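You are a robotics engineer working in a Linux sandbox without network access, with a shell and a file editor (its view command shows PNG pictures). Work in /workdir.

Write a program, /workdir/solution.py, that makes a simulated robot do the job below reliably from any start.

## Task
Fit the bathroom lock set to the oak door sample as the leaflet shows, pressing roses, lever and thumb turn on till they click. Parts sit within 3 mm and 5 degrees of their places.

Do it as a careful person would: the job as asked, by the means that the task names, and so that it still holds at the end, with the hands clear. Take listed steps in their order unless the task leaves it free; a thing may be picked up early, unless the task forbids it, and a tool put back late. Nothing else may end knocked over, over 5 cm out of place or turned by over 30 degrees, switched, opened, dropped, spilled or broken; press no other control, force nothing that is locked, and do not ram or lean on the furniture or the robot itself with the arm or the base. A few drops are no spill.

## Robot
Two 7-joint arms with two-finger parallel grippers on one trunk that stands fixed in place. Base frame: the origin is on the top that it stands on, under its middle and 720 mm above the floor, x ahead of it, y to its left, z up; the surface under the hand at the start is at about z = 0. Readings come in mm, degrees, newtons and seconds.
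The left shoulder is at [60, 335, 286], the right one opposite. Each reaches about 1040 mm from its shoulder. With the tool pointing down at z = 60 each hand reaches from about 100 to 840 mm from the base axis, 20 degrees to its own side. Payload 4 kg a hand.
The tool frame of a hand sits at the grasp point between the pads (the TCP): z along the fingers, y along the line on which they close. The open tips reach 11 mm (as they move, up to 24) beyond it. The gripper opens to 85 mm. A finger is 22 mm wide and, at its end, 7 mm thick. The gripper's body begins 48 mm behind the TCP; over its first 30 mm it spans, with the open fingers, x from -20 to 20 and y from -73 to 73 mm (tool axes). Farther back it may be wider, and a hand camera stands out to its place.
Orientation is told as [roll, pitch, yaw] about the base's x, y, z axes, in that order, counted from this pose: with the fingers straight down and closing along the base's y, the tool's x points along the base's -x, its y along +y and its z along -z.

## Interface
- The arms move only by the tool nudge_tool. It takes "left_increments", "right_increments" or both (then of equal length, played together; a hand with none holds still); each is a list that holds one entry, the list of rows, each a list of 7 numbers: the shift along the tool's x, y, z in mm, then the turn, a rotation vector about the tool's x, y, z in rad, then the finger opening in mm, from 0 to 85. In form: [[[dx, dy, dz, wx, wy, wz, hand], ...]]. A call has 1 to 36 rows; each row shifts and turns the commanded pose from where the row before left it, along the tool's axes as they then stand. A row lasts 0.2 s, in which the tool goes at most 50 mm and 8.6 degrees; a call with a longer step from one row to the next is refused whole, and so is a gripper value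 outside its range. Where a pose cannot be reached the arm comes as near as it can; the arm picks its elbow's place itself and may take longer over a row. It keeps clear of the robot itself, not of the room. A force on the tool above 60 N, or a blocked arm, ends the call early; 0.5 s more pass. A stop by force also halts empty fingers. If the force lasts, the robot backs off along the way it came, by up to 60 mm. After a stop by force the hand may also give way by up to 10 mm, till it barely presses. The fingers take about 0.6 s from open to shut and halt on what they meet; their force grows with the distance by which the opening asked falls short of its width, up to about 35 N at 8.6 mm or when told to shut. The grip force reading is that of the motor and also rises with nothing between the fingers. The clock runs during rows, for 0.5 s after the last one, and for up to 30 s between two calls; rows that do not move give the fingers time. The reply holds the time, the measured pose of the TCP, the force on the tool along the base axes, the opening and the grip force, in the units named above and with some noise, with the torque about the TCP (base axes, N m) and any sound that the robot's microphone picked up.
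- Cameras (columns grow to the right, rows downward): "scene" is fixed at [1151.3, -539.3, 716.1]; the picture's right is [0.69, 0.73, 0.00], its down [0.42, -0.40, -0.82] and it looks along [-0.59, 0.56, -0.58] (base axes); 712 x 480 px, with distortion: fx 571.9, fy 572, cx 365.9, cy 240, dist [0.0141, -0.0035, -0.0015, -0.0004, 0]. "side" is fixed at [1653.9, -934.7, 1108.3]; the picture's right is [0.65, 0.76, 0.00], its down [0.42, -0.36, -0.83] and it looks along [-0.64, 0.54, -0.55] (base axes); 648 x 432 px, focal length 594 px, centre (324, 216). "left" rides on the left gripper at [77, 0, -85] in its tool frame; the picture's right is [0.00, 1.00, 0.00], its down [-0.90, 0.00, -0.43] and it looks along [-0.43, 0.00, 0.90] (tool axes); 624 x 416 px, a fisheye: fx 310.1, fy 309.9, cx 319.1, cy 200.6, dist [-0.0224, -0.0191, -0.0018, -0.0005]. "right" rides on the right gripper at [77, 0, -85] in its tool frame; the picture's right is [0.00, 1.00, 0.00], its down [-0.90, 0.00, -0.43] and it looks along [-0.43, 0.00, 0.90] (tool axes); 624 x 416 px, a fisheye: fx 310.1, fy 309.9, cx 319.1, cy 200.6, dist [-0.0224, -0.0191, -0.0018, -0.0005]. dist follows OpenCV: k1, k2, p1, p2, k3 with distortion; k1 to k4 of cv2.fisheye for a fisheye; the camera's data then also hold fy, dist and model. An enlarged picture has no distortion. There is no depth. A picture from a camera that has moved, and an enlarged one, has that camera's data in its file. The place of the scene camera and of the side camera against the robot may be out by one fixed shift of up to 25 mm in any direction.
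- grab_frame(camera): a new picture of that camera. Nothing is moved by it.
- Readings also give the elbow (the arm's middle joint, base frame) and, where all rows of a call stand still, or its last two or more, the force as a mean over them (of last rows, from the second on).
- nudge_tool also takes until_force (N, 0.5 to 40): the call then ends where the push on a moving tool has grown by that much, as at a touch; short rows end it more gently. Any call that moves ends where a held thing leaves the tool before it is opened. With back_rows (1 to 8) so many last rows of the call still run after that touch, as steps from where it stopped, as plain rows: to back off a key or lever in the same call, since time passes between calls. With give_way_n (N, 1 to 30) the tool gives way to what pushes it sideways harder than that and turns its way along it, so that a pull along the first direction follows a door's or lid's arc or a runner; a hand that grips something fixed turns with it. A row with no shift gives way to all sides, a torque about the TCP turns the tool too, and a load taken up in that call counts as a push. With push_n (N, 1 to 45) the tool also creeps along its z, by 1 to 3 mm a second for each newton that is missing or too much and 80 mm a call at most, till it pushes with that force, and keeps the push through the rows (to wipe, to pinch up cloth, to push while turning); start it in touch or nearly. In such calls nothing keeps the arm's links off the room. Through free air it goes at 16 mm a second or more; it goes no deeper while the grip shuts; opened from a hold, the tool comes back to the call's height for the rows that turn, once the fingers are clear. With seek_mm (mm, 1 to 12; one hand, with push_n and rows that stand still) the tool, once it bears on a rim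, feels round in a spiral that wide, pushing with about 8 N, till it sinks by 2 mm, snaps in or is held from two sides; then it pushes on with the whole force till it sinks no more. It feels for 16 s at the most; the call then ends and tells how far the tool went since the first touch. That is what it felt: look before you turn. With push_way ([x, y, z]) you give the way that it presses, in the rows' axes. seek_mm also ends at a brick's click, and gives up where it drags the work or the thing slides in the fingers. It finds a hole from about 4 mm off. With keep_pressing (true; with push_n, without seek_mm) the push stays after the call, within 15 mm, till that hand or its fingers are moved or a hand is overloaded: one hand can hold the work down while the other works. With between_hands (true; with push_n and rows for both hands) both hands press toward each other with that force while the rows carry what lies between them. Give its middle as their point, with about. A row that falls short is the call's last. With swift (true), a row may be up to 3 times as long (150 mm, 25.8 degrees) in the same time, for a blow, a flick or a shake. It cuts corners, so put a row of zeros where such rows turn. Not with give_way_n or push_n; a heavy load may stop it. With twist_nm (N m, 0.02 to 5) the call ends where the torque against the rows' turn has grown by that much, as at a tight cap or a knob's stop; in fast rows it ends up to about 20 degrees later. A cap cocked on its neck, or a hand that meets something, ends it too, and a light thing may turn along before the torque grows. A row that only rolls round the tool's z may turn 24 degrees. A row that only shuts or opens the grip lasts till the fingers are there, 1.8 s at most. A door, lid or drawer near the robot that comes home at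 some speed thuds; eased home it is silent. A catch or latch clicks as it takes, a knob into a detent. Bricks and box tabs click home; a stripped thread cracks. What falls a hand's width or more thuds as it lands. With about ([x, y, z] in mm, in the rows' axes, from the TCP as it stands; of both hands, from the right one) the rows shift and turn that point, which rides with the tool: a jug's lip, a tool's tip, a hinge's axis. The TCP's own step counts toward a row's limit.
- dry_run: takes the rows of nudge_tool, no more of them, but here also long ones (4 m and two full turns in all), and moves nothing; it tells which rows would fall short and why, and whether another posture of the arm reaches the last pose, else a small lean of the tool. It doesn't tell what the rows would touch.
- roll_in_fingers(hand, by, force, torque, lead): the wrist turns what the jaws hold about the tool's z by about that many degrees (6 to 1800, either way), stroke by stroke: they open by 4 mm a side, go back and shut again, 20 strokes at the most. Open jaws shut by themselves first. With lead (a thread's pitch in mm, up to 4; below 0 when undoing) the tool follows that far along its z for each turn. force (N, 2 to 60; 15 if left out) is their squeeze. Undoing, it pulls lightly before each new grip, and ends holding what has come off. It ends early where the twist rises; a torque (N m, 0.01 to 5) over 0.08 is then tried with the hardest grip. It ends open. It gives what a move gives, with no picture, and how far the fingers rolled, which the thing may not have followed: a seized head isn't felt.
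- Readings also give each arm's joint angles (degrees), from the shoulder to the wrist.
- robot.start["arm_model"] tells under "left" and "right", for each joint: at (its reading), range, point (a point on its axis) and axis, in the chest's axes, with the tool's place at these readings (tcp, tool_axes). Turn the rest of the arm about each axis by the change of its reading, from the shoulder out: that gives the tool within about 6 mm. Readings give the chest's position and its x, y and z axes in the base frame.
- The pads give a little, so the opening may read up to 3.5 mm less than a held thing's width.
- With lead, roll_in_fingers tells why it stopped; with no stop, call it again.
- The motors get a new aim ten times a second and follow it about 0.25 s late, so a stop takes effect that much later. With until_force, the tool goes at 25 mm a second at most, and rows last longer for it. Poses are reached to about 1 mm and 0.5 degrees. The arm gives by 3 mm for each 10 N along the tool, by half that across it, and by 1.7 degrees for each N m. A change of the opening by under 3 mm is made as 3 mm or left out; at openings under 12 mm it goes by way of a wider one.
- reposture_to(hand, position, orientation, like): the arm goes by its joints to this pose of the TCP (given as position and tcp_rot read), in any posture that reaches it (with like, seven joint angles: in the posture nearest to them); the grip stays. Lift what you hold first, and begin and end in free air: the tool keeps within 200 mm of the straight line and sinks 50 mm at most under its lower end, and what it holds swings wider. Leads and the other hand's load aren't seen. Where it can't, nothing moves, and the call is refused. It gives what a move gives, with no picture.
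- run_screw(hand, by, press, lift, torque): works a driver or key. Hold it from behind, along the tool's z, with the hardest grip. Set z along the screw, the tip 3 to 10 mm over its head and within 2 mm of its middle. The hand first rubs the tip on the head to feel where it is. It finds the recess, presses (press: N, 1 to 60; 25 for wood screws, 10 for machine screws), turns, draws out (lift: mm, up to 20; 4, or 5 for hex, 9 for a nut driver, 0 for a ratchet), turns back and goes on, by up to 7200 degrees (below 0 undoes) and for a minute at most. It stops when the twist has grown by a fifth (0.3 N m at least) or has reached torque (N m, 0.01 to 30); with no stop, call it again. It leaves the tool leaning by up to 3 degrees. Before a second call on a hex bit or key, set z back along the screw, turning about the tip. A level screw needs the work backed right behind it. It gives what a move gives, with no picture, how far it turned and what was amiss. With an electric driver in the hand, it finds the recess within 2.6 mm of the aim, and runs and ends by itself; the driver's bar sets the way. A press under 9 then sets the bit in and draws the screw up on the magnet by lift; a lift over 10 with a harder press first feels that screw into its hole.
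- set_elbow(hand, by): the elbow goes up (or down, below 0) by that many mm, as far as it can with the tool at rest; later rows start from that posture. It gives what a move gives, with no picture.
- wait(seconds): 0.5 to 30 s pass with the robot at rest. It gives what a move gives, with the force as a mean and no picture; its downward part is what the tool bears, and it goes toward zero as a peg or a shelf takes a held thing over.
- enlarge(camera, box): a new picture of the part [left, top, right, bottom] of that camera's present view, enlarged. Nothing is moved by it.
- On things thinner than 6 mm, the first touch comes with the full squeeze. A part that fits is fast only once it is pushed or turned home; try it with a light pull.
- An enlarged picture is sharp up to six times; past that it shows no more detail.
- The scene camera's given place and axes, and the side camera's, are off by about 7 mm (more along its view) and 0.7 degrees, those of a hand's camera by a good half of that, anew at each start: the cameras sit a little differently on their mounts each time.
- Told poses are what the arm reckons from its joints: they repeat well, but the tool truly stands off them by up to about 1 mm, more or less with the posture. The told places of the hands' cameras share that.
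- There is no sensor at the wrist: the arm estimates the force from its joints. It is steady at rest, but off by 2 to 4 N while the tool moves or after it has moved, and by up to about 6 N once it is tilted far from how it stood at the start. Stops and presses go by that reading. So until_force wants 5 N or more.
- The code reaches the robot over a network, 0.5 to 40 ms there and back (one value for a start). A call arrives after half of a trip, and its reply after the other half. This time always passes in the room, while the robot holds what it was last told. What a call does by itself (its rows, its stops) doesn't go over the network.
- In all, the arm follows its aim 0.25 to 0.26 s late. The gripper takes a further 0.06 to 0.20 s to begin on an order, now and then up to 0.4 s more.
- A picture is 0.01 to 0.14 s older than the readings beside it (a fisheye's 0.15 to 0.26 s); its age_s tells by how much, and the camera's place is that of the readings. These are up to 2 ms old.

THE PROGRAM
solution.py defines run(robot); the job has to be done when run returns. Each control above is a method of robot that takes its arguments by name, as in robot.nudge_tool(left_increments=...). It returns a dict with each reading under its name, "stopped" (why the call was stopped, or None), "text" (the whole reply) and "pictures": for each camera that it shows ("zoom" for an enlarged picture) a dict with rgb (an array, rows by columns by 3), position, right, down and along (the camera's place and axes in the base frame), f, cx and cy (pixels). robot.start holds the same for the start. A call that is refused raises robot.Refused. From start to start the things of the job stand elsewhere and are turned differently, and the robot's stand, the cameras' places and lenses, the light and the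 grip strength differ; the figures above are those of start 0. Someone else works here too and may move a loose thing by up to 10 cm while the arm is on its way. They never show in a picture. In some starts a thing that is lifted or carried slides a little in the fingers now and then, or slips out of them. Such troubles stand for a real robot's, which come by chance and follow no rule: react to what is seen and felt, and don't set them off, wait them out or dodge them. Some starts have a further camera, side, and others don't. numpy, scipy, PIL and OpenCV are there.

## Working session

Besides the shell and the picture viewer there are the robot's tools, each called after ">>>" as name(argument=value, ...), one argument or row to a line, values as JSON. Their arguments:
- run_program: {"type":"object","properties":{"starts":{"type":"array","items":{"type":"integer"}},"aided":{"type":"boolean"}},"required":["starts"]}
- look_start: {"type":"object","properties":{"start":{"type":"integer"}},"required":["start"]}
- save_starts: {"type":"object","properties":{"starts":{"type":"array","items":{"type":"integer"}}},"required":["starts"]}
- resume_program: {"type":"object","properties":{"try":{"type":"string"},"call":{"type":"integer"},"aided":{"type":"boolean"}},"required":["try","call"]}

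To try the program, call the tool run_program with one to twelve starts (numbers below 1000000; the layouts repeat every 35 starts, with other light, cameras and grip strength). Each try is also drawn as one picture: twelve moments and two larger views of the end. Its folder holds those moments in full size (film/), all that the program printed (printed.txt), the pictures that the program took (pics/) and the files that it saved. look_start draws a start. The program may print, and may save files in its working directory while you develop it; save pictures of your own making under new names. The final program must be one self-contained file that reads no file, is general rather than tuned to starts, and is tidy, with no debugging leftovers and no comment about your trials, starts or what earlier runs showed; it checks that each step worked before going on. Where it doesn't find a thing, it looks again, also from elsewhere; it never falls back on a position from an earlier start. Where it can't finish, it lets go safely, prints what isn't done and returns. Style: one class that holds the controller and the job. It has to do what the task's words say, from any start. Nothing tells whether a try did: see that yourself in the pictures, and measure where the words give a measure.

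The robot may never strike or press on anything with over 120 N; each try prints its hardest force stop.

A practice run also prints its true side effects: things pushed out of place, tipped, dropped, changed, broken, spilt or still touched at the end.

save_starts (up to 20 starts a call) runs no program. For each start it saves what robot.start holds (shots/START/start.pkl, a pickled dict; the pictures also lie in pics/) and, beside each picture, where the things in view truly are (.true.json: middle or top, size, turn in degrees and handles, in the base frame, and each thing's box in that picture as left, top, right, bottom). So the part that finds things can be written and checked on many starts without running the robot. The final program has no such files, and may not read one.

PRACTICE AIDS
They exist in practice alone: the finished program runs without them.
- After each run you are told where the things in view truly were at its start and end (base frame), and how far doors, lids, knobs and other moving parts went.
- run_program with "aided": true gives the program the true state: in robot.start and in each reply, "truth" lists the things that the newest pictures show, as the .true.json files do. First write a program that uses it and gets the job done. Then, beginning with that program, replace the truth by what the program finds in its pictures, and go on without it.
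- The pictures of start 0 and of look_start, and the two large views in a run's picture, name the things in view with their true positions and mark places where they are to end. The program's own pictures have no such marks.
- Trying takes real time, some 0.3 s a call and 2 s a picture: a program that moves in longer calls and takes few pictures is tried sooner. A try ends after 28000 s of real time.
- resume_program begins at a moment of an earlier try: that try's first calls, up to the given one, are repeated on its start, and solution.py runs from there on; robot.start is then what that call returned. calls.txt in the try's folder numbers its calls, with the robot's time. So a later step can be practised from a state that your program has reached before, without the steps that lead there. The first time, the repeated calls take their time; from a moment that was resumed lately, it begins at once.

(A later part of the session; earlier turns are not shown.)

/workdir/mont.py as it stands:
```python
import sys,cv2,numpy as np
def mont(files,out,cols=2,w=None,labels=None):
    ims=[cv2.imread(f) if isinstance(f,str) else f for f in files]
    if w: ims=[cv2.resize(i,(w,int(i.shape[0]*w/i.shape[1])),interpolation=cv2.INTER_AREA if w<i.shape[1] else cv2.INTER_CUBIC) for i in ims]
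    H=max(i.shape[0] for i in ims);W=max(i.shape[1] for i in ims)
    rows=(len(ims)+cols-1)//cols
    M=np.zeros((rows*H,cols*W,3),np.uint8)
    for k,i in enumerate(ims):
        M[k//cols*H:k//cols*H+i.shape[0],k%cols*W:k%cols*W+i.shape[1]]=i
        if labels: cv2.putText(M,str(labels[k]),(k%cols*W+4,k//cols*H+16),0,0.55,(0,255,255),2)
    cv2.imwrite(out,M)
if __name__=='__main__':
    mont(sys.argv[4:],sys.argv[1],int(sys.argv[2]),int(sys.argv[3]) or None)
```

```bash
cd /workdir; ls -la . src dev; wc -l src/* dev/*.py
```

```text
.:
total 52
drwxr-xr-x  9 agent agent 4096 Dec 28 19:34 .
drwxr-xr-x 22 root  root  4096 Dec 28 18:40 ..
drwxr-xr-x  2 agent agent 4096 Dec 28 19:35 dev
-rw-r--r--  1 agent agent  750 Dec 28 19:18 mont.py
drwxr-xr-x  2 agent agent 4096 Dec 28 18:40 pics
drwxr-xr-x  5 agent agent 4096 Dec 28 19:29 runs
drwxr-xr-x 42 agent agent 4096 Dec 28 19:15 shots
-rw-r--r--  1 agent agent 6603 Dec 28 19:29 solution.py
drwxr-xr-x  2 agent agent 4096 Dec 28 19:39 src
drwxr-xr-x  3 agent agent 4096 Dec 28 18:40 start0
drwxr-xr-x  2 agent agent 4096 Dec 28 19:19 v

dev:
total 52
drwxr-xr-x 2 agent agent 4096 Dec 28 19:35 .
drwxr-xr-x 9 agent agent 4096 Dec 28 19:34 ..
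-rw-r--r-- 1 agent agent 2809 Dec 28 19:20 base.py
-rw-r--r-- 1 agent agent 3492 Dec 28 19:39 dv.py
-rw-r--r-- 1 agent agent  819 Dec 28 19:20 e1.py
-rw-r--r-- 1 agent agent 1227 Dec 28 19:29 e2.py
-rw-r--r-- 1 agent agent  440 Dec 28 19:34 fix0.pkl
-rw-r--r-- 1 agent agent  440 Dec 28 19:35 fix1.pkl
-rw-r--r-- 1 agent agent 2567 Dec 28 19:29 kin0.py
-rw-r--r-- 1 agent agent 2564 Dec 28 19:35 m1.py
-rw-r--r-- 1 agent agent 1969 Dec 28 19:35 m2.py
-rw-r--r-- 1 agent agent 1866 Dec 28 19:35 m3.py
-rw-r--r-- 1 agent agent  808 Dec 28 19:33 tri.py

src:
total 44
drwxr-xr-x 2 agent agent 4096 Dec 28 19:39 .
drwxr-xr-x 9 agent agent 4096 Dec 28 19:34 ..
-rw-r--r-- 1 agent agent 7635 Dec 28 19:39 10_geom.py
-rw-r--r-- 1 agent agent 6298 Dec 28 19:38 20_models.py
-rw-r--r-- 1 agent agent 4469 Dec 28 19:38 25_kin.py
-rw-r--r-- 1 agent agent 6181 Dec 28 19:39 30_vision.py
-rw-r--r-- 1 agent agent 2499 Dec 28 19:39 35_find.py
  198 src/10_geom.py
  126 src/20_models.py
   88 src/25_kin.py
  127 src/30_vision.py
   51 src/35_find.py
   49 dev/base.py
   59 dev/dv.py
   19 dev/e1.py
   21 dev/e2.py
   40 dev/kin0.py
   37 dev/m1.py
   24 dev/m2.py
   25 dev/m3.py
   17 dev/tri.py
  881 total
```

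```bash
cd /workdir; cat src/10_geom.py src/20_models.py
```

```text
from collections import namedtuple
from itertools import product
from types import SimpleNamespace

import cv2
import numpy as np
from scipy.spatial.transform import Rotation

X, Y, Z = np.eye(3)
inv = np.linalg.inv
norm = np.linalg.norm


# ---------------------------------------------------------------- poses (4 x 4, mm)

def unit(v):
    v = np.asarray(v, float)
    return v / np.maximum(norm(v, axis=-1, keepdims=True), 1e-9)


def pose(position=(0, 0, 0), axes=np.eye(3)):
    m = np.eye(4)
    m[:3, :3], m[:3, 3] = axes, position
    return m


def shift(x=0.0, y=0.0, z=0.0):
    return pose((x, y, z))


def turn(axis, degrees):
    return pose(axes=cv2.Rodrigues(unit(axis) * np.radians(degrees))[0])


def twist(six):
    """A pose from a shift in mm and a rotation vector in degrees."""
    return pose(six[:3], cv2.Rodrigues(np.radians(six[3:6]))[0])


def untwist(m):
    return np.r_[m[:3, 3], Rotation.from_matrix(m[:3, :3]).as_rotvec(degrees=True)]


def frame(position, z, y):
    """The pose with that z axis and its y axis as near to y as can be."""
    z = unit(z)
    x = unit(np.cross(y, z))
    return pose(position, np.c_[x, np.cross(z, x), z])


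def moved(m, points):
    return np.asarray(points, float) @ m[:3, :3].T + m[:3, 3]


def apart(a, b):
    """Distance and angle between two poses."""
    six = untwist(inv(a) @ b)
    return norm(six[:3]), norm(six[3:])


# ---------------------------------------------------------------- solids and their edges

Solid = namedtuple('Solid', 'frame half fillet round')


def box(xs, ys, zs, fillet=0.0):
    bounds = np.array([xs, ys, zs], float)
    return Solid(pose(bounds.mean(1)), np.ptp(bounds, axis=1) / 2, fillet, False)


def rod(a, b, radius, fillet=0.0):
    a, b = np.array(a, float), np.array(b, float)
    across = Y if abs(unit(b - a)[1]) < 0.9 else X
    half = np.array([radius, radius, norm(b - a) / 2])
    return Solid(frame((a + b) / 2, b - a, across), half, fillet, True)


def placed(m, solids):
    return [s._replace(frame=m @ s.frame) for s in solids]


def distance(solids, points):
    """Signed distance from each point to the nearest of the solids."""
    points = np.asarray(points, np.float32)
    nearest = np.full(points.shape[:-1], 1e4, np.float32)
    flat = points.reshape(-1, 3).T
    for s in solids:
        back = inv(s.frame).astype(np.float32)
        q = np.abs(back[:3, :3] @ flat + back[:3, 3:])
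        if s.round:
            q = np.stack([np.hypot(q[0], q[1]), q[2]])
        q -= (s.half[-len(q):, None] - s.fillet).astype(np.float32)
        d = np.sqrt((np.maximum(q, 0) ** 2).sum(0)) + np.minimum(q.max(0), 0) - s.fillet
        nearest = np.minimum(nearest, d.reshape(nearest.shape))
    return nearest


def hidden(solids, points, eye, start=0.8):
    """Which points have one of the solids between them and the eye."""
    blocked = np.zeros(len(points), bool)
    for s in solids:
        back = inv(s.frame)
        p = moved(back, points)
        d = moved(back, eye) - p
        length = norm(d, axis=1)
        d = np.where(np.abs(d) < 1e-6, 1e-6, d) / length[:, None]
        half = s.half - 0.1 - 0.35 * s.fillet
        a, b = (-half - p) / d, (half - p) / d
        near, far = np.minimum(a, b).max(1), np.maximum(a, b).min(1)
        if s.round:
            dd, pd = (d[:, :2] ** 2).sum(1), (p[:, :2] * d[:, :2]).sum(1)
            inside = pd ** 2 - dd * ((p[:, :2] ** 2).sum(1) - half[0] ** 2)
            root = np.sqrt(np.maximum(inside, 0))
            near, far = np.maximum(near, (-pd - root) / dd), np.minimum(far, (-pd + root) / dd)
        blocked |= np.maximum(near, start) < np.minimum(far, length)
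    return blocked


def skin(solids, step):
    """Points on the outside of the solids and their normals."""
    found = []
    for s in solids:
        grid = [np.linspace(-h, h, int(np.ceil(2 * h / step)) + 1) for h in s.half]
        if s.round:
            p = np.array([(r * np.cos(a), r * np.sin(a), z) for r in np.arange(s.half[0], 0, -step)
                          for a in np.linspace(0, 2 * np.pi, max(6, int(7 * r / step)), endpoint=False)
                          for z in (grid[2] if r == s.half[0] else grid[2][[0, -1]])])
        else:
            faces = [np.meshgrid(*(g[[0, -1]] if i == k else g for i, g in enumerate(grid))) for k in range(3)]
            p = np.unique(np.concatenate([np.reshape(f, (3, -1)).T for f in faces]), axis=0)
        p = moved(s.frame, p)
        d = distance([s], p)
        normal = unit(np.stack([distance([s], p + e) - distance([s], p - e) for e in 0.2 * np.eye(3)], 1))
        found.append(np.c_[p - normal * d[:, None], normal])
    found = np.concatenate(found)
    return found[distance(solids, found[:, :3]) > -0.05]


# An edge sample is a row: point, tangent, the two neighbouring normals, radius.
# With a radius it lies on the axis of a rounded surface and shows only as an outline.

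def line(a, b, n1, n2, radius=0.0, step=1.5):
    a, b = np.array(a, float), np.array(b, float)
    count = max(3, int(norm(b - a) / step))
    at = (np.arange(count) + 1) / (count + 1)
    return np.c_[a + at[:, None] * (b - a), np.tile(np.r_[unit(b - a), n1, n2, radius], (count, 1))]


def circle(centre, normal, radius, rim=False, step=1.5):
    """A circle on a face; a rim also shows when only the wall below it does."""
    axes = frame(centre, normal, Y if abs(normal[1]) < 0.9 else X)[:3, :3]
    a = np.linspace(0, 2 * np.pi, max(12, int(2 * np.pi * radius / step)), endpoint=False)
    out = np.c_[np.cos(a), np.sin(a), 0 * a] @ axes.T
    face = np.tile(normal, (len(a), 1))
    return np.c_[centre + radius * out, np.cross(normal, out), face, out if rim else face, 0 * a]


def rectangle(centre, u, v, step=1.5):
    """A rectangle with the half sides u and v on the face whose normal is u x v."""
    n = unit(np.cross(u, v))
    c = [centre + a * u + b * v for a, b in ((-1, -1), (1, -1), (1, 1), (-1, 1))]
    return np.concatenate([line(c[i - 1], c[i], n, n, step=step) for i in range(4)])


def edges_of(s, step=1.5):
    inner = s.half - s.fillet
    if s.round:
        parts = [line(-inner[2] * Z, inner[2] * Z, 0 * Z, 0 * Z, s.half[0], step / 2)]
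        if not s.fillet:
            parts += [circle(k * s.half[2] * Z, k * Z, s.half[0], True, step) for k in (1, -1)]
    else:
        parts = []
        for i, j, k in product(range(3), (1, -1), (1, -1)):
            along, n1, n2 = np.roll(np.eye(3), -i, 0) * [[1], [j], [k]]
            middle = (n1 + n2) * inner
            parts.append(line(middle - along * inner, middle + along * inner, n1, n2, s.fillet, step))
    rows = np.concatenate(parts)
    rows[:, :12] = (rows[:, :12].reshape(-1, 3) @ s.frame[:3, :3].T).reshape(-1, 12)
    rows[:, :3] += s.frame[:3, 3]
    return rows


def visible_edges(model, eye, screens=()):
    """Points and tangents of the model's edges as seen from the eye (all in the model's axes)."""
    p, t, n1, n2 = (model.edges[:, i:i + 3] for i in (0, 3, 6, 9))
    radius = model.edges[:, 12]
    sight = unit(eye - p)
    side = unit(np.cross(t, sight))
    wedge = n1 + n2
    alternate = 1 - 2 * (np.arange(len(p)) % 2)
    side *= np.where(wedge.any(1), np.sign((side * wedge).sum(1)), alternate)[:, None]
    outline = np.minimum((side * n1).sum(1), (side * n2).sum(1)) >= 0
    facing = np.maximum((sight * n1).sum(1), (sight * n2).sum(1)) > 0.12
    keep = np.where(radius > 0, outline, facing) & (np.abs((sight * t).sum(1)) < 0.97)
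    p = p + radius[:, None] * side
    index = np.flatnonzero(keep)
    index = index[~hidden(list(model.solids) + list(screens), p[index], eye)]
    return p[index], t[index], index


# ---------------------------------------------------------------- the things, measured in mm
# Door axes: origin on the table under the middle of the mortised edge, y into the door.

DOOR_TOP, MORTISE_Z, BACKSET, ROSE_TOP = 66.0, 44.0, 57.0, 75.0
LATCH_X, BOLT_X, LUG_X = -45.0, 40.0, 19.0
LADDER_Y = 372.0


def shape(solids, edges, **more):
    points = skin(solids, 3.0 if max(s.half.max() for s in solids) < 80 else 12.0)
    middle = (points[:, :3].min(0) + points[:, :3].max(0)) / 2
    return SimpleNamespace(solids=solids, edges=np.concatenate(edges), points=points[:, :3], normals=points[:, 3:],
                           middle=middle, radius=norm(points[:, :3] - middle, axis=1).max(), **more)


def door_shape():
    body = box((-100, 100), (0, 130), (22, DOOR_TOP))
    edges = [edges_of(body, 3)]
    for x, recess in ((LATCH_X, 29.3), (BOLT_X, 22.8)):
        edges += [circle(np.array([x + dx, BACKSET, DOOR_TOP]), Z, r, step=1)
                  for dx, r in ((0, 7.7), (LUG_X, 3.05), (-LUG_X, 3.05))]
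        edges.append(rectangle(np.array([x, 0, MORTISE_Z]), recess * X, 13.25 * Z, 3))
    return shape([body], edges)


def tube_shape(plate, tongue, tongue_fillet, ring, square, colour):
    """Latch or bolt: origin in the middle of the faceplate's front, y along the body."""
    solids = [box((-10, 10), (3, 73), (-8, 8)), box((-plate, plate), (0, 3), (-12.5, 12.5), 0.8),
              box((-8, 8), (-tongue, 1), (-5.5, 5.5), tongue_fillet)]
    edges = [edges_of(s, 1.2) for s in solids]
    for up in (1, -1):
        follower = np.array([0, BACKSET, 8.0 * up])
        edges += [circle(follower, up * Z, 8.15, step=0.8), circle(follower, up * Z, ring, step=1.2),
                  rectangle(follower, up * square * X, square * Y, 1.0)]
    return shape(solids, edges, colour=colour, lean=25)


def spindle_shape(half, length, colour):
    """Origin in the middle of the lower end."""
    bar = box((-half, half), (-half, half), (0, length))
    return shape([bar], [edges_of(bar, 0.8)], colour=colour, lean=180)


def rose_shape():
    """Origin in the middle of the underside, the two lugs along x."""
    disc = rod((0, 0, 0), (0, 0, 8), 26)
    lugs = [rod((x, 0, -9), (x, 0, 0), 2.75) for x in (-LUG_X, LUG_X)]
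    faces = [circle(9 * Z, Z, 25, step=1.2), circle(9 * Z, Z, 8.45, step=0.8), circle(0 * Z, -Z, 8.45, step=0.8)]
    rose = shape([disc] + lugs, [edges_of(disc, 1.5)] + faces, colour='steel', lean=30)
    solid = norm(rose.points[:, :2], axis=1) > 8.5
    rose.points, rose.normals = rose.points[solid], rose.normals[solid]
    rose.lugs = SimpleNamespace(solids=rose.solids, edges=np.concatenate([edges_of(s, 0.7) for s in lugs]))
    return rose


def socket_parts(square, hub_radius, hub_top):
    solids = [rod((0, 0, 1), (0, 0, 5), 8), rod((0, 0, 5), (0, 0, hub_top), hub_radius)]
    edges = [edges_of(s, 1.0) for s in solids]
    return solids, edges + [circle(0 * Z, -Z, 7.1, step=1.0), rectangle(0 * Z, square * Y, square * X, 0.5)]


def lever_shape():
    """Origin in the mouth of the socket, the grip along y."""
    solids, edges = socket_parts(4.35, 10.5, 27)
    bend = [(0, 10 - 10 * np.cos(a), 30.5 + 10 * np.sin(a)) for a in np.radians([0, 30, 60, 90])]
    spine = [(0, 0, 27)] + bend + [(0, 115, 40.5)]
    for a, b in zip(spine, spine[1:]):
        solids.append(rod(a, b, 9))
        edges.append(line(a, b, 0 * Z, 0 * Z, 9, 0.7))
    return shape(solids, edges + [circle(np.array(spine[-1]), Y, 9, True, 1.0)], colour='steel', lean=180)


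def thumb_turn_shape():
    """Origin in the mouth of the socket, the wing along y."""
    solids, edges = socket_parts(3.4, 11.5, 18)
    wing = box((-4.5, 4.5), (-18, 18), (16, 33), 3)
    return shape(solids + [wing], edges + [edges_of(wing, 0.6)], colour='steel', lean=180)


def leaflet_shape():
    """The stand is a tent; its printed side faces -y."""
    foot, ridge, back = np.array([0, -96.0, 0]), np.array([0, 38.0, 265]), np.array([0, 96.0, 0])
    sheets = [Solid(frame((a + b) / 2, b - a, X), np.array([1, 210, norm(b - a) / 2]), 0.0, False)
              for a, b in ((foot, ridge), (back, ridge))]
    return shape(sheets, [rectangle((foot + ridge) / 2 + 1.2 * Z, 210 * X, (ridge - foot) / 2, 4)])


DOOR, LEAFLET = door_shape(), leaflet_shape()
BOARDS = [box((-355, -155), (-30, 95), (0, 6)), box((155, 355), (-50, 105), (0, 14))]
PLINTH = box((-125, 125), (10, 130), (0, 22))
FIXTURES = DOOR.solids + BOARDS + [
    PLINTH, box((-340, -310), (-15, 81), (6, 26)), box((-274, -260), (0, 60), (6, 14)),
    box((-194, -180), (0, 60), (6, 14)), box((318, 342), (66, 82), (14, 45)),
    box((262, 268), (-18, -12), (14, 26)), box((326, 334), (-24, -16), (14, 26))]
SHAPES = {'latch': tube_shape(28.5, 11, 2.5, 6.2, 4.5, 'steel'), 'bolt': tube_shape(22, 2, 0.6, 4.8, 3.5, 'brass'),
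          'thick spindle': spindle_shape(4, 80, 'steel'), 'thin spindle': spindle_shape(3, 72, 'brass'),
          'rose': rose_shape(), 'lever': lever_shape(), 'thumb turn': thumb_turn_shape()}
SPINDLE_RACK = {'thick spindle': shift(-325, 65, 6), 'thin spindle': shift(-325, 0, 6)}

# The robot: its mast and arm columns in the base frame, a hand in the tool frame.

DOWN = np.diag([-1.0, 1.0, -1.0, 1.0])
MAST = [rod((0, 0, 0), (0, 0, 50), 47), box((-100, 68), (-30, 30), (45, 128)), rod((5, 0, 100), (-200, 0, 900), 20)]


def tip_reach(gap):
    """How far the fingertips stand beyond the grasp point."""
    return np.sqrt(57.5 ** 2 - (gap / 2 - 5.7) ** 2) - 33.1


def fingers(gap):
    tip, solids = tip_reach(gap), []
    for k in (1, -1):
        def span(a, b):
            return sorted((k * (gap / 2 + a), k * (gap / 2 + b)))
        solids += [box((-11, 11), span(0, 7.5), (tip - 38, tip)), box((-9, 9), span(7, 14), (tip - 40, tip - 6)),
                   box((-19, 19), span(2, 16), (tip - 52, tip - 37)),
                   rod((0, k * (gap / 2 + 21), tip - 47), (0, k * (53 + gap / 11), -62 - 0.3 * gap), 12)]
        solids += [rod((x, k * (gap / 2 + 8), tip - 44), (x, k * 13, -77), 7) for x in (-12, 12)]
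    return solids


PALM = [box((-20, 20), (-42, 42), (-98, -62)), rod((0, 0, -95), (0, 0, -200), 39), box((62, 92), (-13, 13), (-110, -79)),
        box((35, 65), (-8, 8), (-118, -96)), box((-53, -26), (-18, 18), (-118, -78)), box((30, 74), (-46, 46), (-162, -126))]
```

```bash
cd /workdir; cat src/25_kin.py src/30_vision.py src/35_find.py; cat dev/dv.py
```

```text
# ---------------------------------------------------------------- arm kinematics (degrees)

def arm_chain(model, chest):
    axes = unit(model['axis'])
    cross = np.array([np.cross(np.eye(3), a) for a in axes])
    low, high = np.array(model['range']).T
    tool_axes = Rotation.from_matrix(np.array(model['tool_axes']).T).as_matrix()
    return SimpleNamespace(zero=np.array(model['at']), axes=axes, points=np.add(model['point'], chest), cross=cross,
                           square=cross @ cross, low=low, high=high, tool=pose(np.add(model['tcp'], chest), tool_axes))


def forward(chain, q):
    """Tool poses, joint points and joint axes for many postures."""
    angle = np.radians(q - chain.zero)[:, :, None, None]
    turns = np.eye(3) + np.sin(angle) * chain.cross + (1 - np.cos(angle)) * chain.square
    m = np.tile(np.eye(4), (len(q), 1, 1))
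    points, axes = np.empty((2, len(q), 7, 3))
    for i in range(7):
        points[:, i] = m[:, :3, :3] @ chain.points[i] + m[:, :3, 3]
        axes[:, i] = m[:, :3, :3] @ chain.axes[i]
        m[:, :3, :3] = m[:, :3, :3] @ turns[:, i]
        m[:, :3, 3] = points[:, i] - m[:, :3, :3] @ chain.points[i]
    return m @ chain.tool, points, axes


def limit_room(chain, q):
    return np.minimum(q - chain.low, chain.high - q)


def inverse(chain, goals, q, rounds=30, comfort=True):
    """Postures that reach the goals from the seeds q, and which of them got there.
    With comfort, the spare freedom lifts the elbow and keeps the joints off their ends."""
    q = np.array(q, float)
    for k in range(rounds + 1):
        tool, points, axes = forward(chain, q)
        spin = Rotation.from_matrix(goals[..., :3, :3] @ tool[:, :3, :3].transpose(0, 2, 1))
        error = np.c_[(goals[..., :3, 3] - tool[:, :3, 3]) / 300, spin.as_rotvec()]
        if k == rounds:
            return q, (norm(error, axis=1) < 0.004) & (limit_room(chain, q).min(1) > 3)
        jt = np.concatenate([np.cross(axes, tool[:, None, :3, 3] - points) / 300, axes], 2)
        wish = np.zeros_like(q)
        if comfort and 4 < k < rounds - 5:
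            inward = np.sign(chain.low + chain.high - 2 * q)
            wish = 0.45 * inward * np.clip(1 - limit_room(chain, q) / 35, 0, 1.2) ** 2
            wish[:, :3] += np.cross(axes[:, :3], points[:, 3:4] - points[:, :3])[:, :, 2] / 900
        j = jt.transpose(0, 2, 1)
        step = wish + (jt @ np.linalg.solve(j @ jt + 5e-4 * np.eye(6), error[..., None] - j @ wish[..., None]))[..., 0]
        q += np.degrees(step / np.maximum(1, np.abs(step).max(1, keepdims=True) / 0.6))
        q[:, 3] = np.maximum(q[:, 3], 6)
        if comfort:
            q = (q + 180) % 360 - 180


def seeds(chain, goals, now):
    """For each goal: the present posture, and elbow-up ones with the wrist bent either way."""
    wrist = goals[:, :3, 3] - 310 * goals[:, :3, 2] - chain.points[0]
    heading = np.degrees(np.arctan2(wrist[:, 1], wrist[:, 0])) * chain.axes[0, 2]
    found = [np.tile(now, (len(goals), 1))]
    for swing, bend in ((0, 60), (0, -60), (35, 60), (-35, 60)):
        found.append(np.tile([0.0, 25, swing, 95, 0, bend, 0], (len(goals), 1)))
        found[-1][:, 0] = heading - 0.7 * swing * chain.axes[0, 2] * chain.axes[2, 2] / abs(chain.axes[2, 2])
    return np.stack(found, 1)


def strain(chain, q):
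    """How awkward postures are: joints near their ends, a stretched arm, a low or swung elbow."""
    _, points, _ = forward(chain, q)
    shoulder, elbow, wrist = points[:, 1], points[:, 3], points[:, 5]
    flat = np.abs(unit(np.cross(elbow - shoulder, wrist - shoulder))[:, 2])
    ends = (np.clip(1 - limit_room(chain, q) / 28, 0, 1) ** 2).sum(1)
    return 5 * ends + 1.5 * flat ** 2 + np.clip((330 - elbow[:, 2]) / 60, 0, None) + (np.abs(q[:, 4]) > 130)


def arm_balls(points):
    """Centres of 48 mm balls that cover upper arm, forearm and wrist, from the joint points."""
    chain = [(1, 3, 6), (3, 5, 6), (5, 6, 3)]
    return np.concatenate([points[:, a, None] + np.linspace(0, 1, n + 1)[1:, None]
                           * (points[:, b] - points[:, a])[:, None] for a, b, n in chain], 1)


def between(a, b, step=45.0, degrees=8.0):
    """Poses on the straight way from a (left out) to b."""
    spin = untwist(inv(a) @ b)[3:]
    way = b[:3, 3] - a[:3, 3]
    count = int(max(1, np.ceil(norm(way) / step), np.ceil(norm(spin) / degrees)))
    return [pose(way * k / count) @ a @ twist(np.r_[0, 0, 0, spin * k / count]) for k in range(1, count + 1)]


# ---------------------------------------------------------------- pictures

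def as_view(picture, camera):
    """A picture with the pose of its camera (x right, y down, z along)."""
    lens = picture['dist'] if picture.get('model') == 'fisheye' else None
    return SimpleNamespace(rgb=picture['rgb'], camera=camera, f=float(picture['f']), lens=lens, blurs={},
                           centre=np.array([picture['cx'], picture['cy']], float), screens=[], slack=0.4)


def told_camera(picture):
    return frame(picture['position'], picture['along'], picture['down'])


def pixels(view, points):
    """Pixels of points that are given in the camera's axes."""
    if view.lens is None:
        return view.centre + view.f * points[..., :2] / np.maximum(points[..., 2:], 1e-3)
    angle = np.minimum(np.arccos(unit(points)[..., 2:]), 1.4)
    return view.centre + view.f * unit(points[..., :2]) * angle * np.polyval([*view.lens[::-1], 1], angle ** 2)


def project(view, points):
    return pixels(view, moved(inv(view.camera), points))


def rays(view, uv):
    return np.concatenate([(uv - view.centre) / view.f, np.ones_like(uv[..., :1])], -1)


def within(view, uv, margin=2):
    return ((uv > margin) & (uv < np.array(view.rgb.shape[1::-1]) - 1 - margin)).all(-1)


def sample(image, uv):
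    flat = uv.reshape(-1, uv.shape[-2], 2).astype(np.float32)
    values = cv2.remap(image, flat, None, cv2.INTER_LINEAR, borderMode=cv2.BORDER_REPLICATE)
    return values.reshape(uv.shape[:-1] + image.shape[2:])


def blurred(view, level):
    """Brightness and two colour differences, smoothed for steps of 2 ** level pixels."""
    if level not in view.blurs:
        mix = np.array([[0.33, 0.34, 0.33], [1.2, -1.2, 0.0], [0.0, 0.9, -0.9]], np.float32)
        view.blurs[level] = cv2.GaussianBlur(view.rgb.astype(np.float32) @ mix.T, (0, 0), 0.7 * 2 ** level)
    return view.blurs[level]


def find_edges(model, view, to_camera, reach):
    """Looks across each visible edge, reach mm to either side, for the step in the picture."""
    screens = placed(inv(to_camera) @ inv(view.camera), view.screens)
    p, t, index = visible_edges(model, inv(to_camera)[:3, 3], screens)
    c = moved(to_camera, p)
    uv = pixels(view, c)
    keep = within(view, uv, 5) & (c[:, 2] > 20)
    if keep.sum() < 4:
        return None
    p, t, c, uv = p[keep], t[keep], c[keep], uv[keep]
    along = unit(pixels(view, c + 0.1 * t @ to_camera[:3, :3].T) - uv)
    across = along[:, ::-1] * [1, -1]
    span = max(reach * view.f / np.median(c[:, 2]), 2.5)
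    level = int(np.clip(np.round(np.log2(span / 9)), 0, 3))
    step = 0.5 * 2 ** level
    count = int(span / step) + 3
    offsets = step * np.arange(-count, count + 1)
    grid = uv[:, None] + offsets[:, None] * across[:, None]
    image = blurred(view, level)
    middle, before, after = (sample(image, grid + k * 4 * step * along[:, None]) for k in (0, -1, 1))
    profile = (middle + before + after) / 3
    slope = norm(profile[:, 4:] - profile[:, :-4], axis=2)
    oblique = norm(after - before, axis=2)[:, 2:-2]
    slope = np.maximum(slope - 0.3 * oblique, 0) / (0.5 + profile[:, 2:-2, 0] / 240)
    a, b, d = slope[:, :-2], slope[:, 1:-1], slope[:, 2:]
    peak = (b >= a) & (b > d) & (b > 3)
    at = offsets[3:-3] + step * (a - d) / (2 * np.minimum(a - 2 * b + d, -1e-6)) * peak
    strength = np.where(peak, b / (b + 14), 0)
    planes = unit(np.cross(rays(view, uv), rays(view, uv + along)))
    slide = -(planes[:, :2] * across).sum(1) * c[:, 2] / view.f
    return SimpleNamespace(points=p, planes=planes, offsets=at * slide[:, None], strength=strength,
                           index=index[keep], pixel=np.median(c[:, 2]) / view.f, uv=uv)


def fit(model, views, place, spread, reaches=(3, 1.5, 0.8)):
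    """Finds the numbers x, expected within the spread, for which the model's edges best match
    the views. place(x, view) gives the model's pose in the view's camera. Each view may also
    be off by its slack. Returns x and how well the edges matched (0 to 1)."""
    count = len(spread)
    prior = np.r_[spread, [v.slack for v in views for _ in 'xy']] ** -2.0
    x = np.zeros(len(prior))

    def posed(x, k):
        return shift(*x[count + 2 * k:count + 2 * k + 2]) @ place(x[:count], views[k])

    match, last = 0.0, []
    for reach in reaches:
        last = [(k, e) for k, v in enumerate(views) if (e := find_edges(model, v, posed(x, k), reach))]
        for width in reach * np.array([0.8, 0.55, 0.4, 0.3, 0.22]):
            normal, gradient, hits = np.diag(prior), prior * x, []
            for k, e in last:
                m = posed(x, k)
                rows = (e.planes[:, :, None] * np.c_[e.points, np.ones(len(e.points))][:, None]).reshape(-1, 12)
                misses = (rows @ m[:3].ravel())[:, None] + e.offsets
                soft = max(width, 0.9 * e.pixel)
                votes = e.strength / (1 + (misses / soft) ** 2) ** 2
                best = votes.argmax(1)[:, None]
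                miss, vote = (np.take_along_axis(a, best, 1)[:, 0] for a in (misses, votes))
                columns = np.r_[:count, count + 2 * k, count + 2 * k + 1]
                steps = 1e-3 * np.eye(len(x))[columns]
                jacobian = rows @ np.array([(posed(x + s, k) - m)[:3].ravel() / 1e-3 for s in steps]).T
                weighted = jacobian.T * vote / (1.5 * soft) ** 2
                normal[np.ix_(columns, columns)] += weighted @ jacobian
                gradient[columns] += weighted @ miss
                hits.append(vote)
                e.miss, e.vote = miss, vote
            x -= np.linalg.solve(normal, gradient)
            match = float(np.concatenate(hits).mean()) if hits else 0.0
    fit.last = [(k, e, posed(x, k)) for k, e in last]
    return x[:count], match


def fit_pose(model, views, guess, spread=(5, 5, 5, 8, 8, 8), reaches=(3, 1.5, 0.8)):
    """The model's pose near the guess; the spread is along its own axes, about its middle."""
    middle = pose(model.middle)
    before, after = guess @ middle, inv(middle)
    x, match = fit(model, views, lambda x, v: inv(v.camera) @ before @ twist(x) @ after, spread, reaches)
    return before @ twist(x) @ after, match


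# ---------------------------------------------------------------- finding things

def ramp(value, low, high):
    return np.clip((value - low) / (high - low), 0, 1)


def tones(view, table_points):
    """Log brightness, redness and yellowness of each pixel, counted from the table's."""
    r, g, b = np.moveaxis(np.log(cv2.GaussianBlur(view.rgb.astype(np.float32), (0, 0), 1.0) + 8), 2, 0)
    image = np.dstack([(r + g + b) / 3, r - g, g - b])
    uv = project(view, table_points)
    uv = uv[within(view, uv)][:30000]
    values = sample(image, uv[None])[0] if len(uv) > 20 else image[::5, ::5].reshape(-1, 3)
    values = values[values[:, 0] > np.log(45)] if (values[:, 0] > np.log(45)).sum() > 20 else values
    reddest = values[values[:, 1] - values[:, 2] >= np.percentile(values[:, 1] - values[:, 2], 55)]
    return image - np.median(reddest, 0)


def ground(xs, ys, z, step):
    x, y = np.meshgrid(np.arange(*xs, step), np.arange(*ys, step))
    return np.dstack([x, y, np.full(x.shape, float(z))])


def find_station(views):
    """A rough pose of the door, from the wooden tops of the door and its two boards."""
    step, xs, ys = 8, (-400, 1400), (-900, 900)
    layers = []
    for height in (DOOR_TOP, 10):
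        grid = ground(xs, ys, height, step)
        layer = np.zeros(grid.shape[:2], np.float32)
        for view in views:
            tone = tones(view, ground((150, 550), (-250, 250), 0, 10).reshape(-1, 3))
            wood = ramp(tone[..., 2], 0.1, 0.22) * ramp(tone[..., 0], 0.1, 0.3)
            uv = project(view, grid)
            layer += (sample(wood, uv) - 0.4) * within(view, uv) * (sample(view.rgb.max(2), uv) > 35)
        layers.append(layer)
    patch = ground((-416, 417), (-416, 417), 0, step)
    best = (-np.inf, None)
    for heading in range(0, 360, 3):
        local = moved(turn(Z, -heading), patch)
        to_door, to_boards = distance(DOOR.solids, local + 40 * Z), distance(BOARDS, local + 3 * Z)
        rims = (to_door < 30) & (to_boards > 25), (to_boards < 45) & (to_door > 45)
        score = sum(cv2.filter2D(layer, -1, np.where(d < 0, 1, -0.7 * rim).astype(np.float32),
                                 borderType=cv2.BORDER_CONSTANT)
                    for layer, d, rim in zip(layers, (to_door, to_boards), rims))
        row, column = np.unravel_index(score.argmax(), score.shape)
        if score.max() > best[0]:
            best = score.max(), shift(xs[0] + step * column, ys[0] + step * row) @ turn(Z, heading)
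    return best[1]
import json,glob,sys,time,pickle,os
sys.path.insert(0,'/workdir')
for _f in sorted(glob.glob('/workdir/src/*.py')): exec(compile(open(_f).read(),_f,'exec'))
from mont import mont
np.set_printoptions(suppress=True,precision=2,linewidth=200)
def load(f,fix=np.eye(4)):
    c=json.load(open(f.replace('.png','.json')));c['rgb']=cv2.imread(f)[...,::-1].copy()
    v=as_view(c,told_camera(c)@fix);v.name=f;return v
def draw(v,items,scale=1,crop=False):
    im=cv2.resize(v.rgb[...,::-1].copy(),None,fx=scale,fy=scale,interpolation=cv2.INTER_CUBIC)
    for model,M,*col in items:
        tc=inv(v.camera)@M
        p,t,_=visible_edges(model,inv(tc)[:3,3],placed(inv(M),v.screens))
        for u in pixels(v,moved(tc,p)):
            if np.abs(u).max()<3000: cv2.circle(im,tuple((((u+.5)*scale-.5)*16).astype(int)),14,col[0] if col else (0,255,0),-1,cv2.LINE_AA,4)
    return im
def mk(solids,edges,**k):
    return SimpleNamespace(solids=solids,edges=np.concatenate(edges),middle=np.zeros(3),**k)
def dimfit(make,d0,views,place,spread,reaches=(3,1.5,1,.8,.6),dsig=1.5):
    "make(dims)->model; alternates edge search with a joint solve for dims and x"
    names=list(d0);d=np.array([d0[n] for n in names],float);x=np.zeros(len(spread));nx=len(x);nd=len(d)
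    sl=np.zeros(2*len(views))
    for reach in reaches:
      for rep in range(2):
        model=make(SimpleNamespace(**dict(zip(names,d))))
        P=lambda x,sl,k: shift(*sl[2*k:2*k+2])@place(x,views[k])
        prior=np.r_[spread,[dsig]*nd,[v.slack for v in views for _ in 'xy']]**-2.0
        N=np.diag(prior);g=prior*np.r_[x,d-np.array(list(d0.values())),sl];sc=[]
        alts=[]
        for j in range(nd):
            dd=d.copy();dd[j]+=1e-4;alts.append(make(SimpleNamespace(**dict(zip(names,dd)))).edges)
        for k,v in enumerate(views):
            m=P(x,sl,k);e=find_edges(model,v,m,reach)
            if e is None: continue
            rows=(e.planes[:,:,None]*np.c_[e.points,np.ones(len(e.points))][:,None]).reshape(-1,12)
            misses=(rows@m[:3].ravel())[:,None]+e.offsets;soft=max(reach*(.5,.3)[rep],.9*e.pixel)
            votes=e.strength/(1+(misses/soft)**2)**2;b=votes.argmax(1);i=np.arange(len(b));miss,vote=misses[i,b],votes[i,b]
            J=np.zeros((len(b),len(prior)))
            for j in range(nx): J[:,j]=rows@(P(x+1e-3*np.eye(nx)[j],sl,k)-m)[:3].ravel()/1e-3
            E=model.edges[e.index];side=(e.points-E[:,:3])/np.maximum(E[:,12:],1e-9)
            for j in range(nd):
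                if len(alts[j])!=len(model.edges): continue
                D=(alts[j][e.index]-E)/1e-4;J[:,nx+j]=(e.planes*((D[:,:3]+side*D[:,12:])@m[:3,:3].T)).sum(1)
            J[:,nx+nd+2*k:nx+nd+2*k+2]=e.planes[:,:2]
            W=J.T*vote/(1.5*soft)**2;N+=W@J;g+=W@miss;sc.append(vote.mean())
        s=np.linalg.solve(N,g);x-=s[:nx];d-=s[nx:nx+nd];sl-=s[nx+nd:]
    sd=np.sqrt(np.diag(inv(N)))
    print('x',x,'match',np.round(sc,2),'slack',sl)
    print('  '.join('%s=%.2f(%.2f)'%(n,a,b) for n,a,b in zip(names,d,sd[nx:])))
    return x,make(SimpleNamespace(**dict(zip(names,d)))),[P(x,sl,k) for k in range(len(views))]
def truth(st):
    th={}
    for s in (st%35,st%35+35):
        for f in glob.glob(f'/workdir/shots/{s}/pics/*.true.json'):
            for t in json.load(open(f))['things']: th[(t['name'],tuple(t['centre']))]=t
    return [th[k] for k in sorted(th)]
def true_door(st):
    t=[t for t in truth(st) if t['name']=='thin spindle'][0]
    return shift(*t['centre'][:2])@turn(Z,t['yaw'])@shift(325,0)
```

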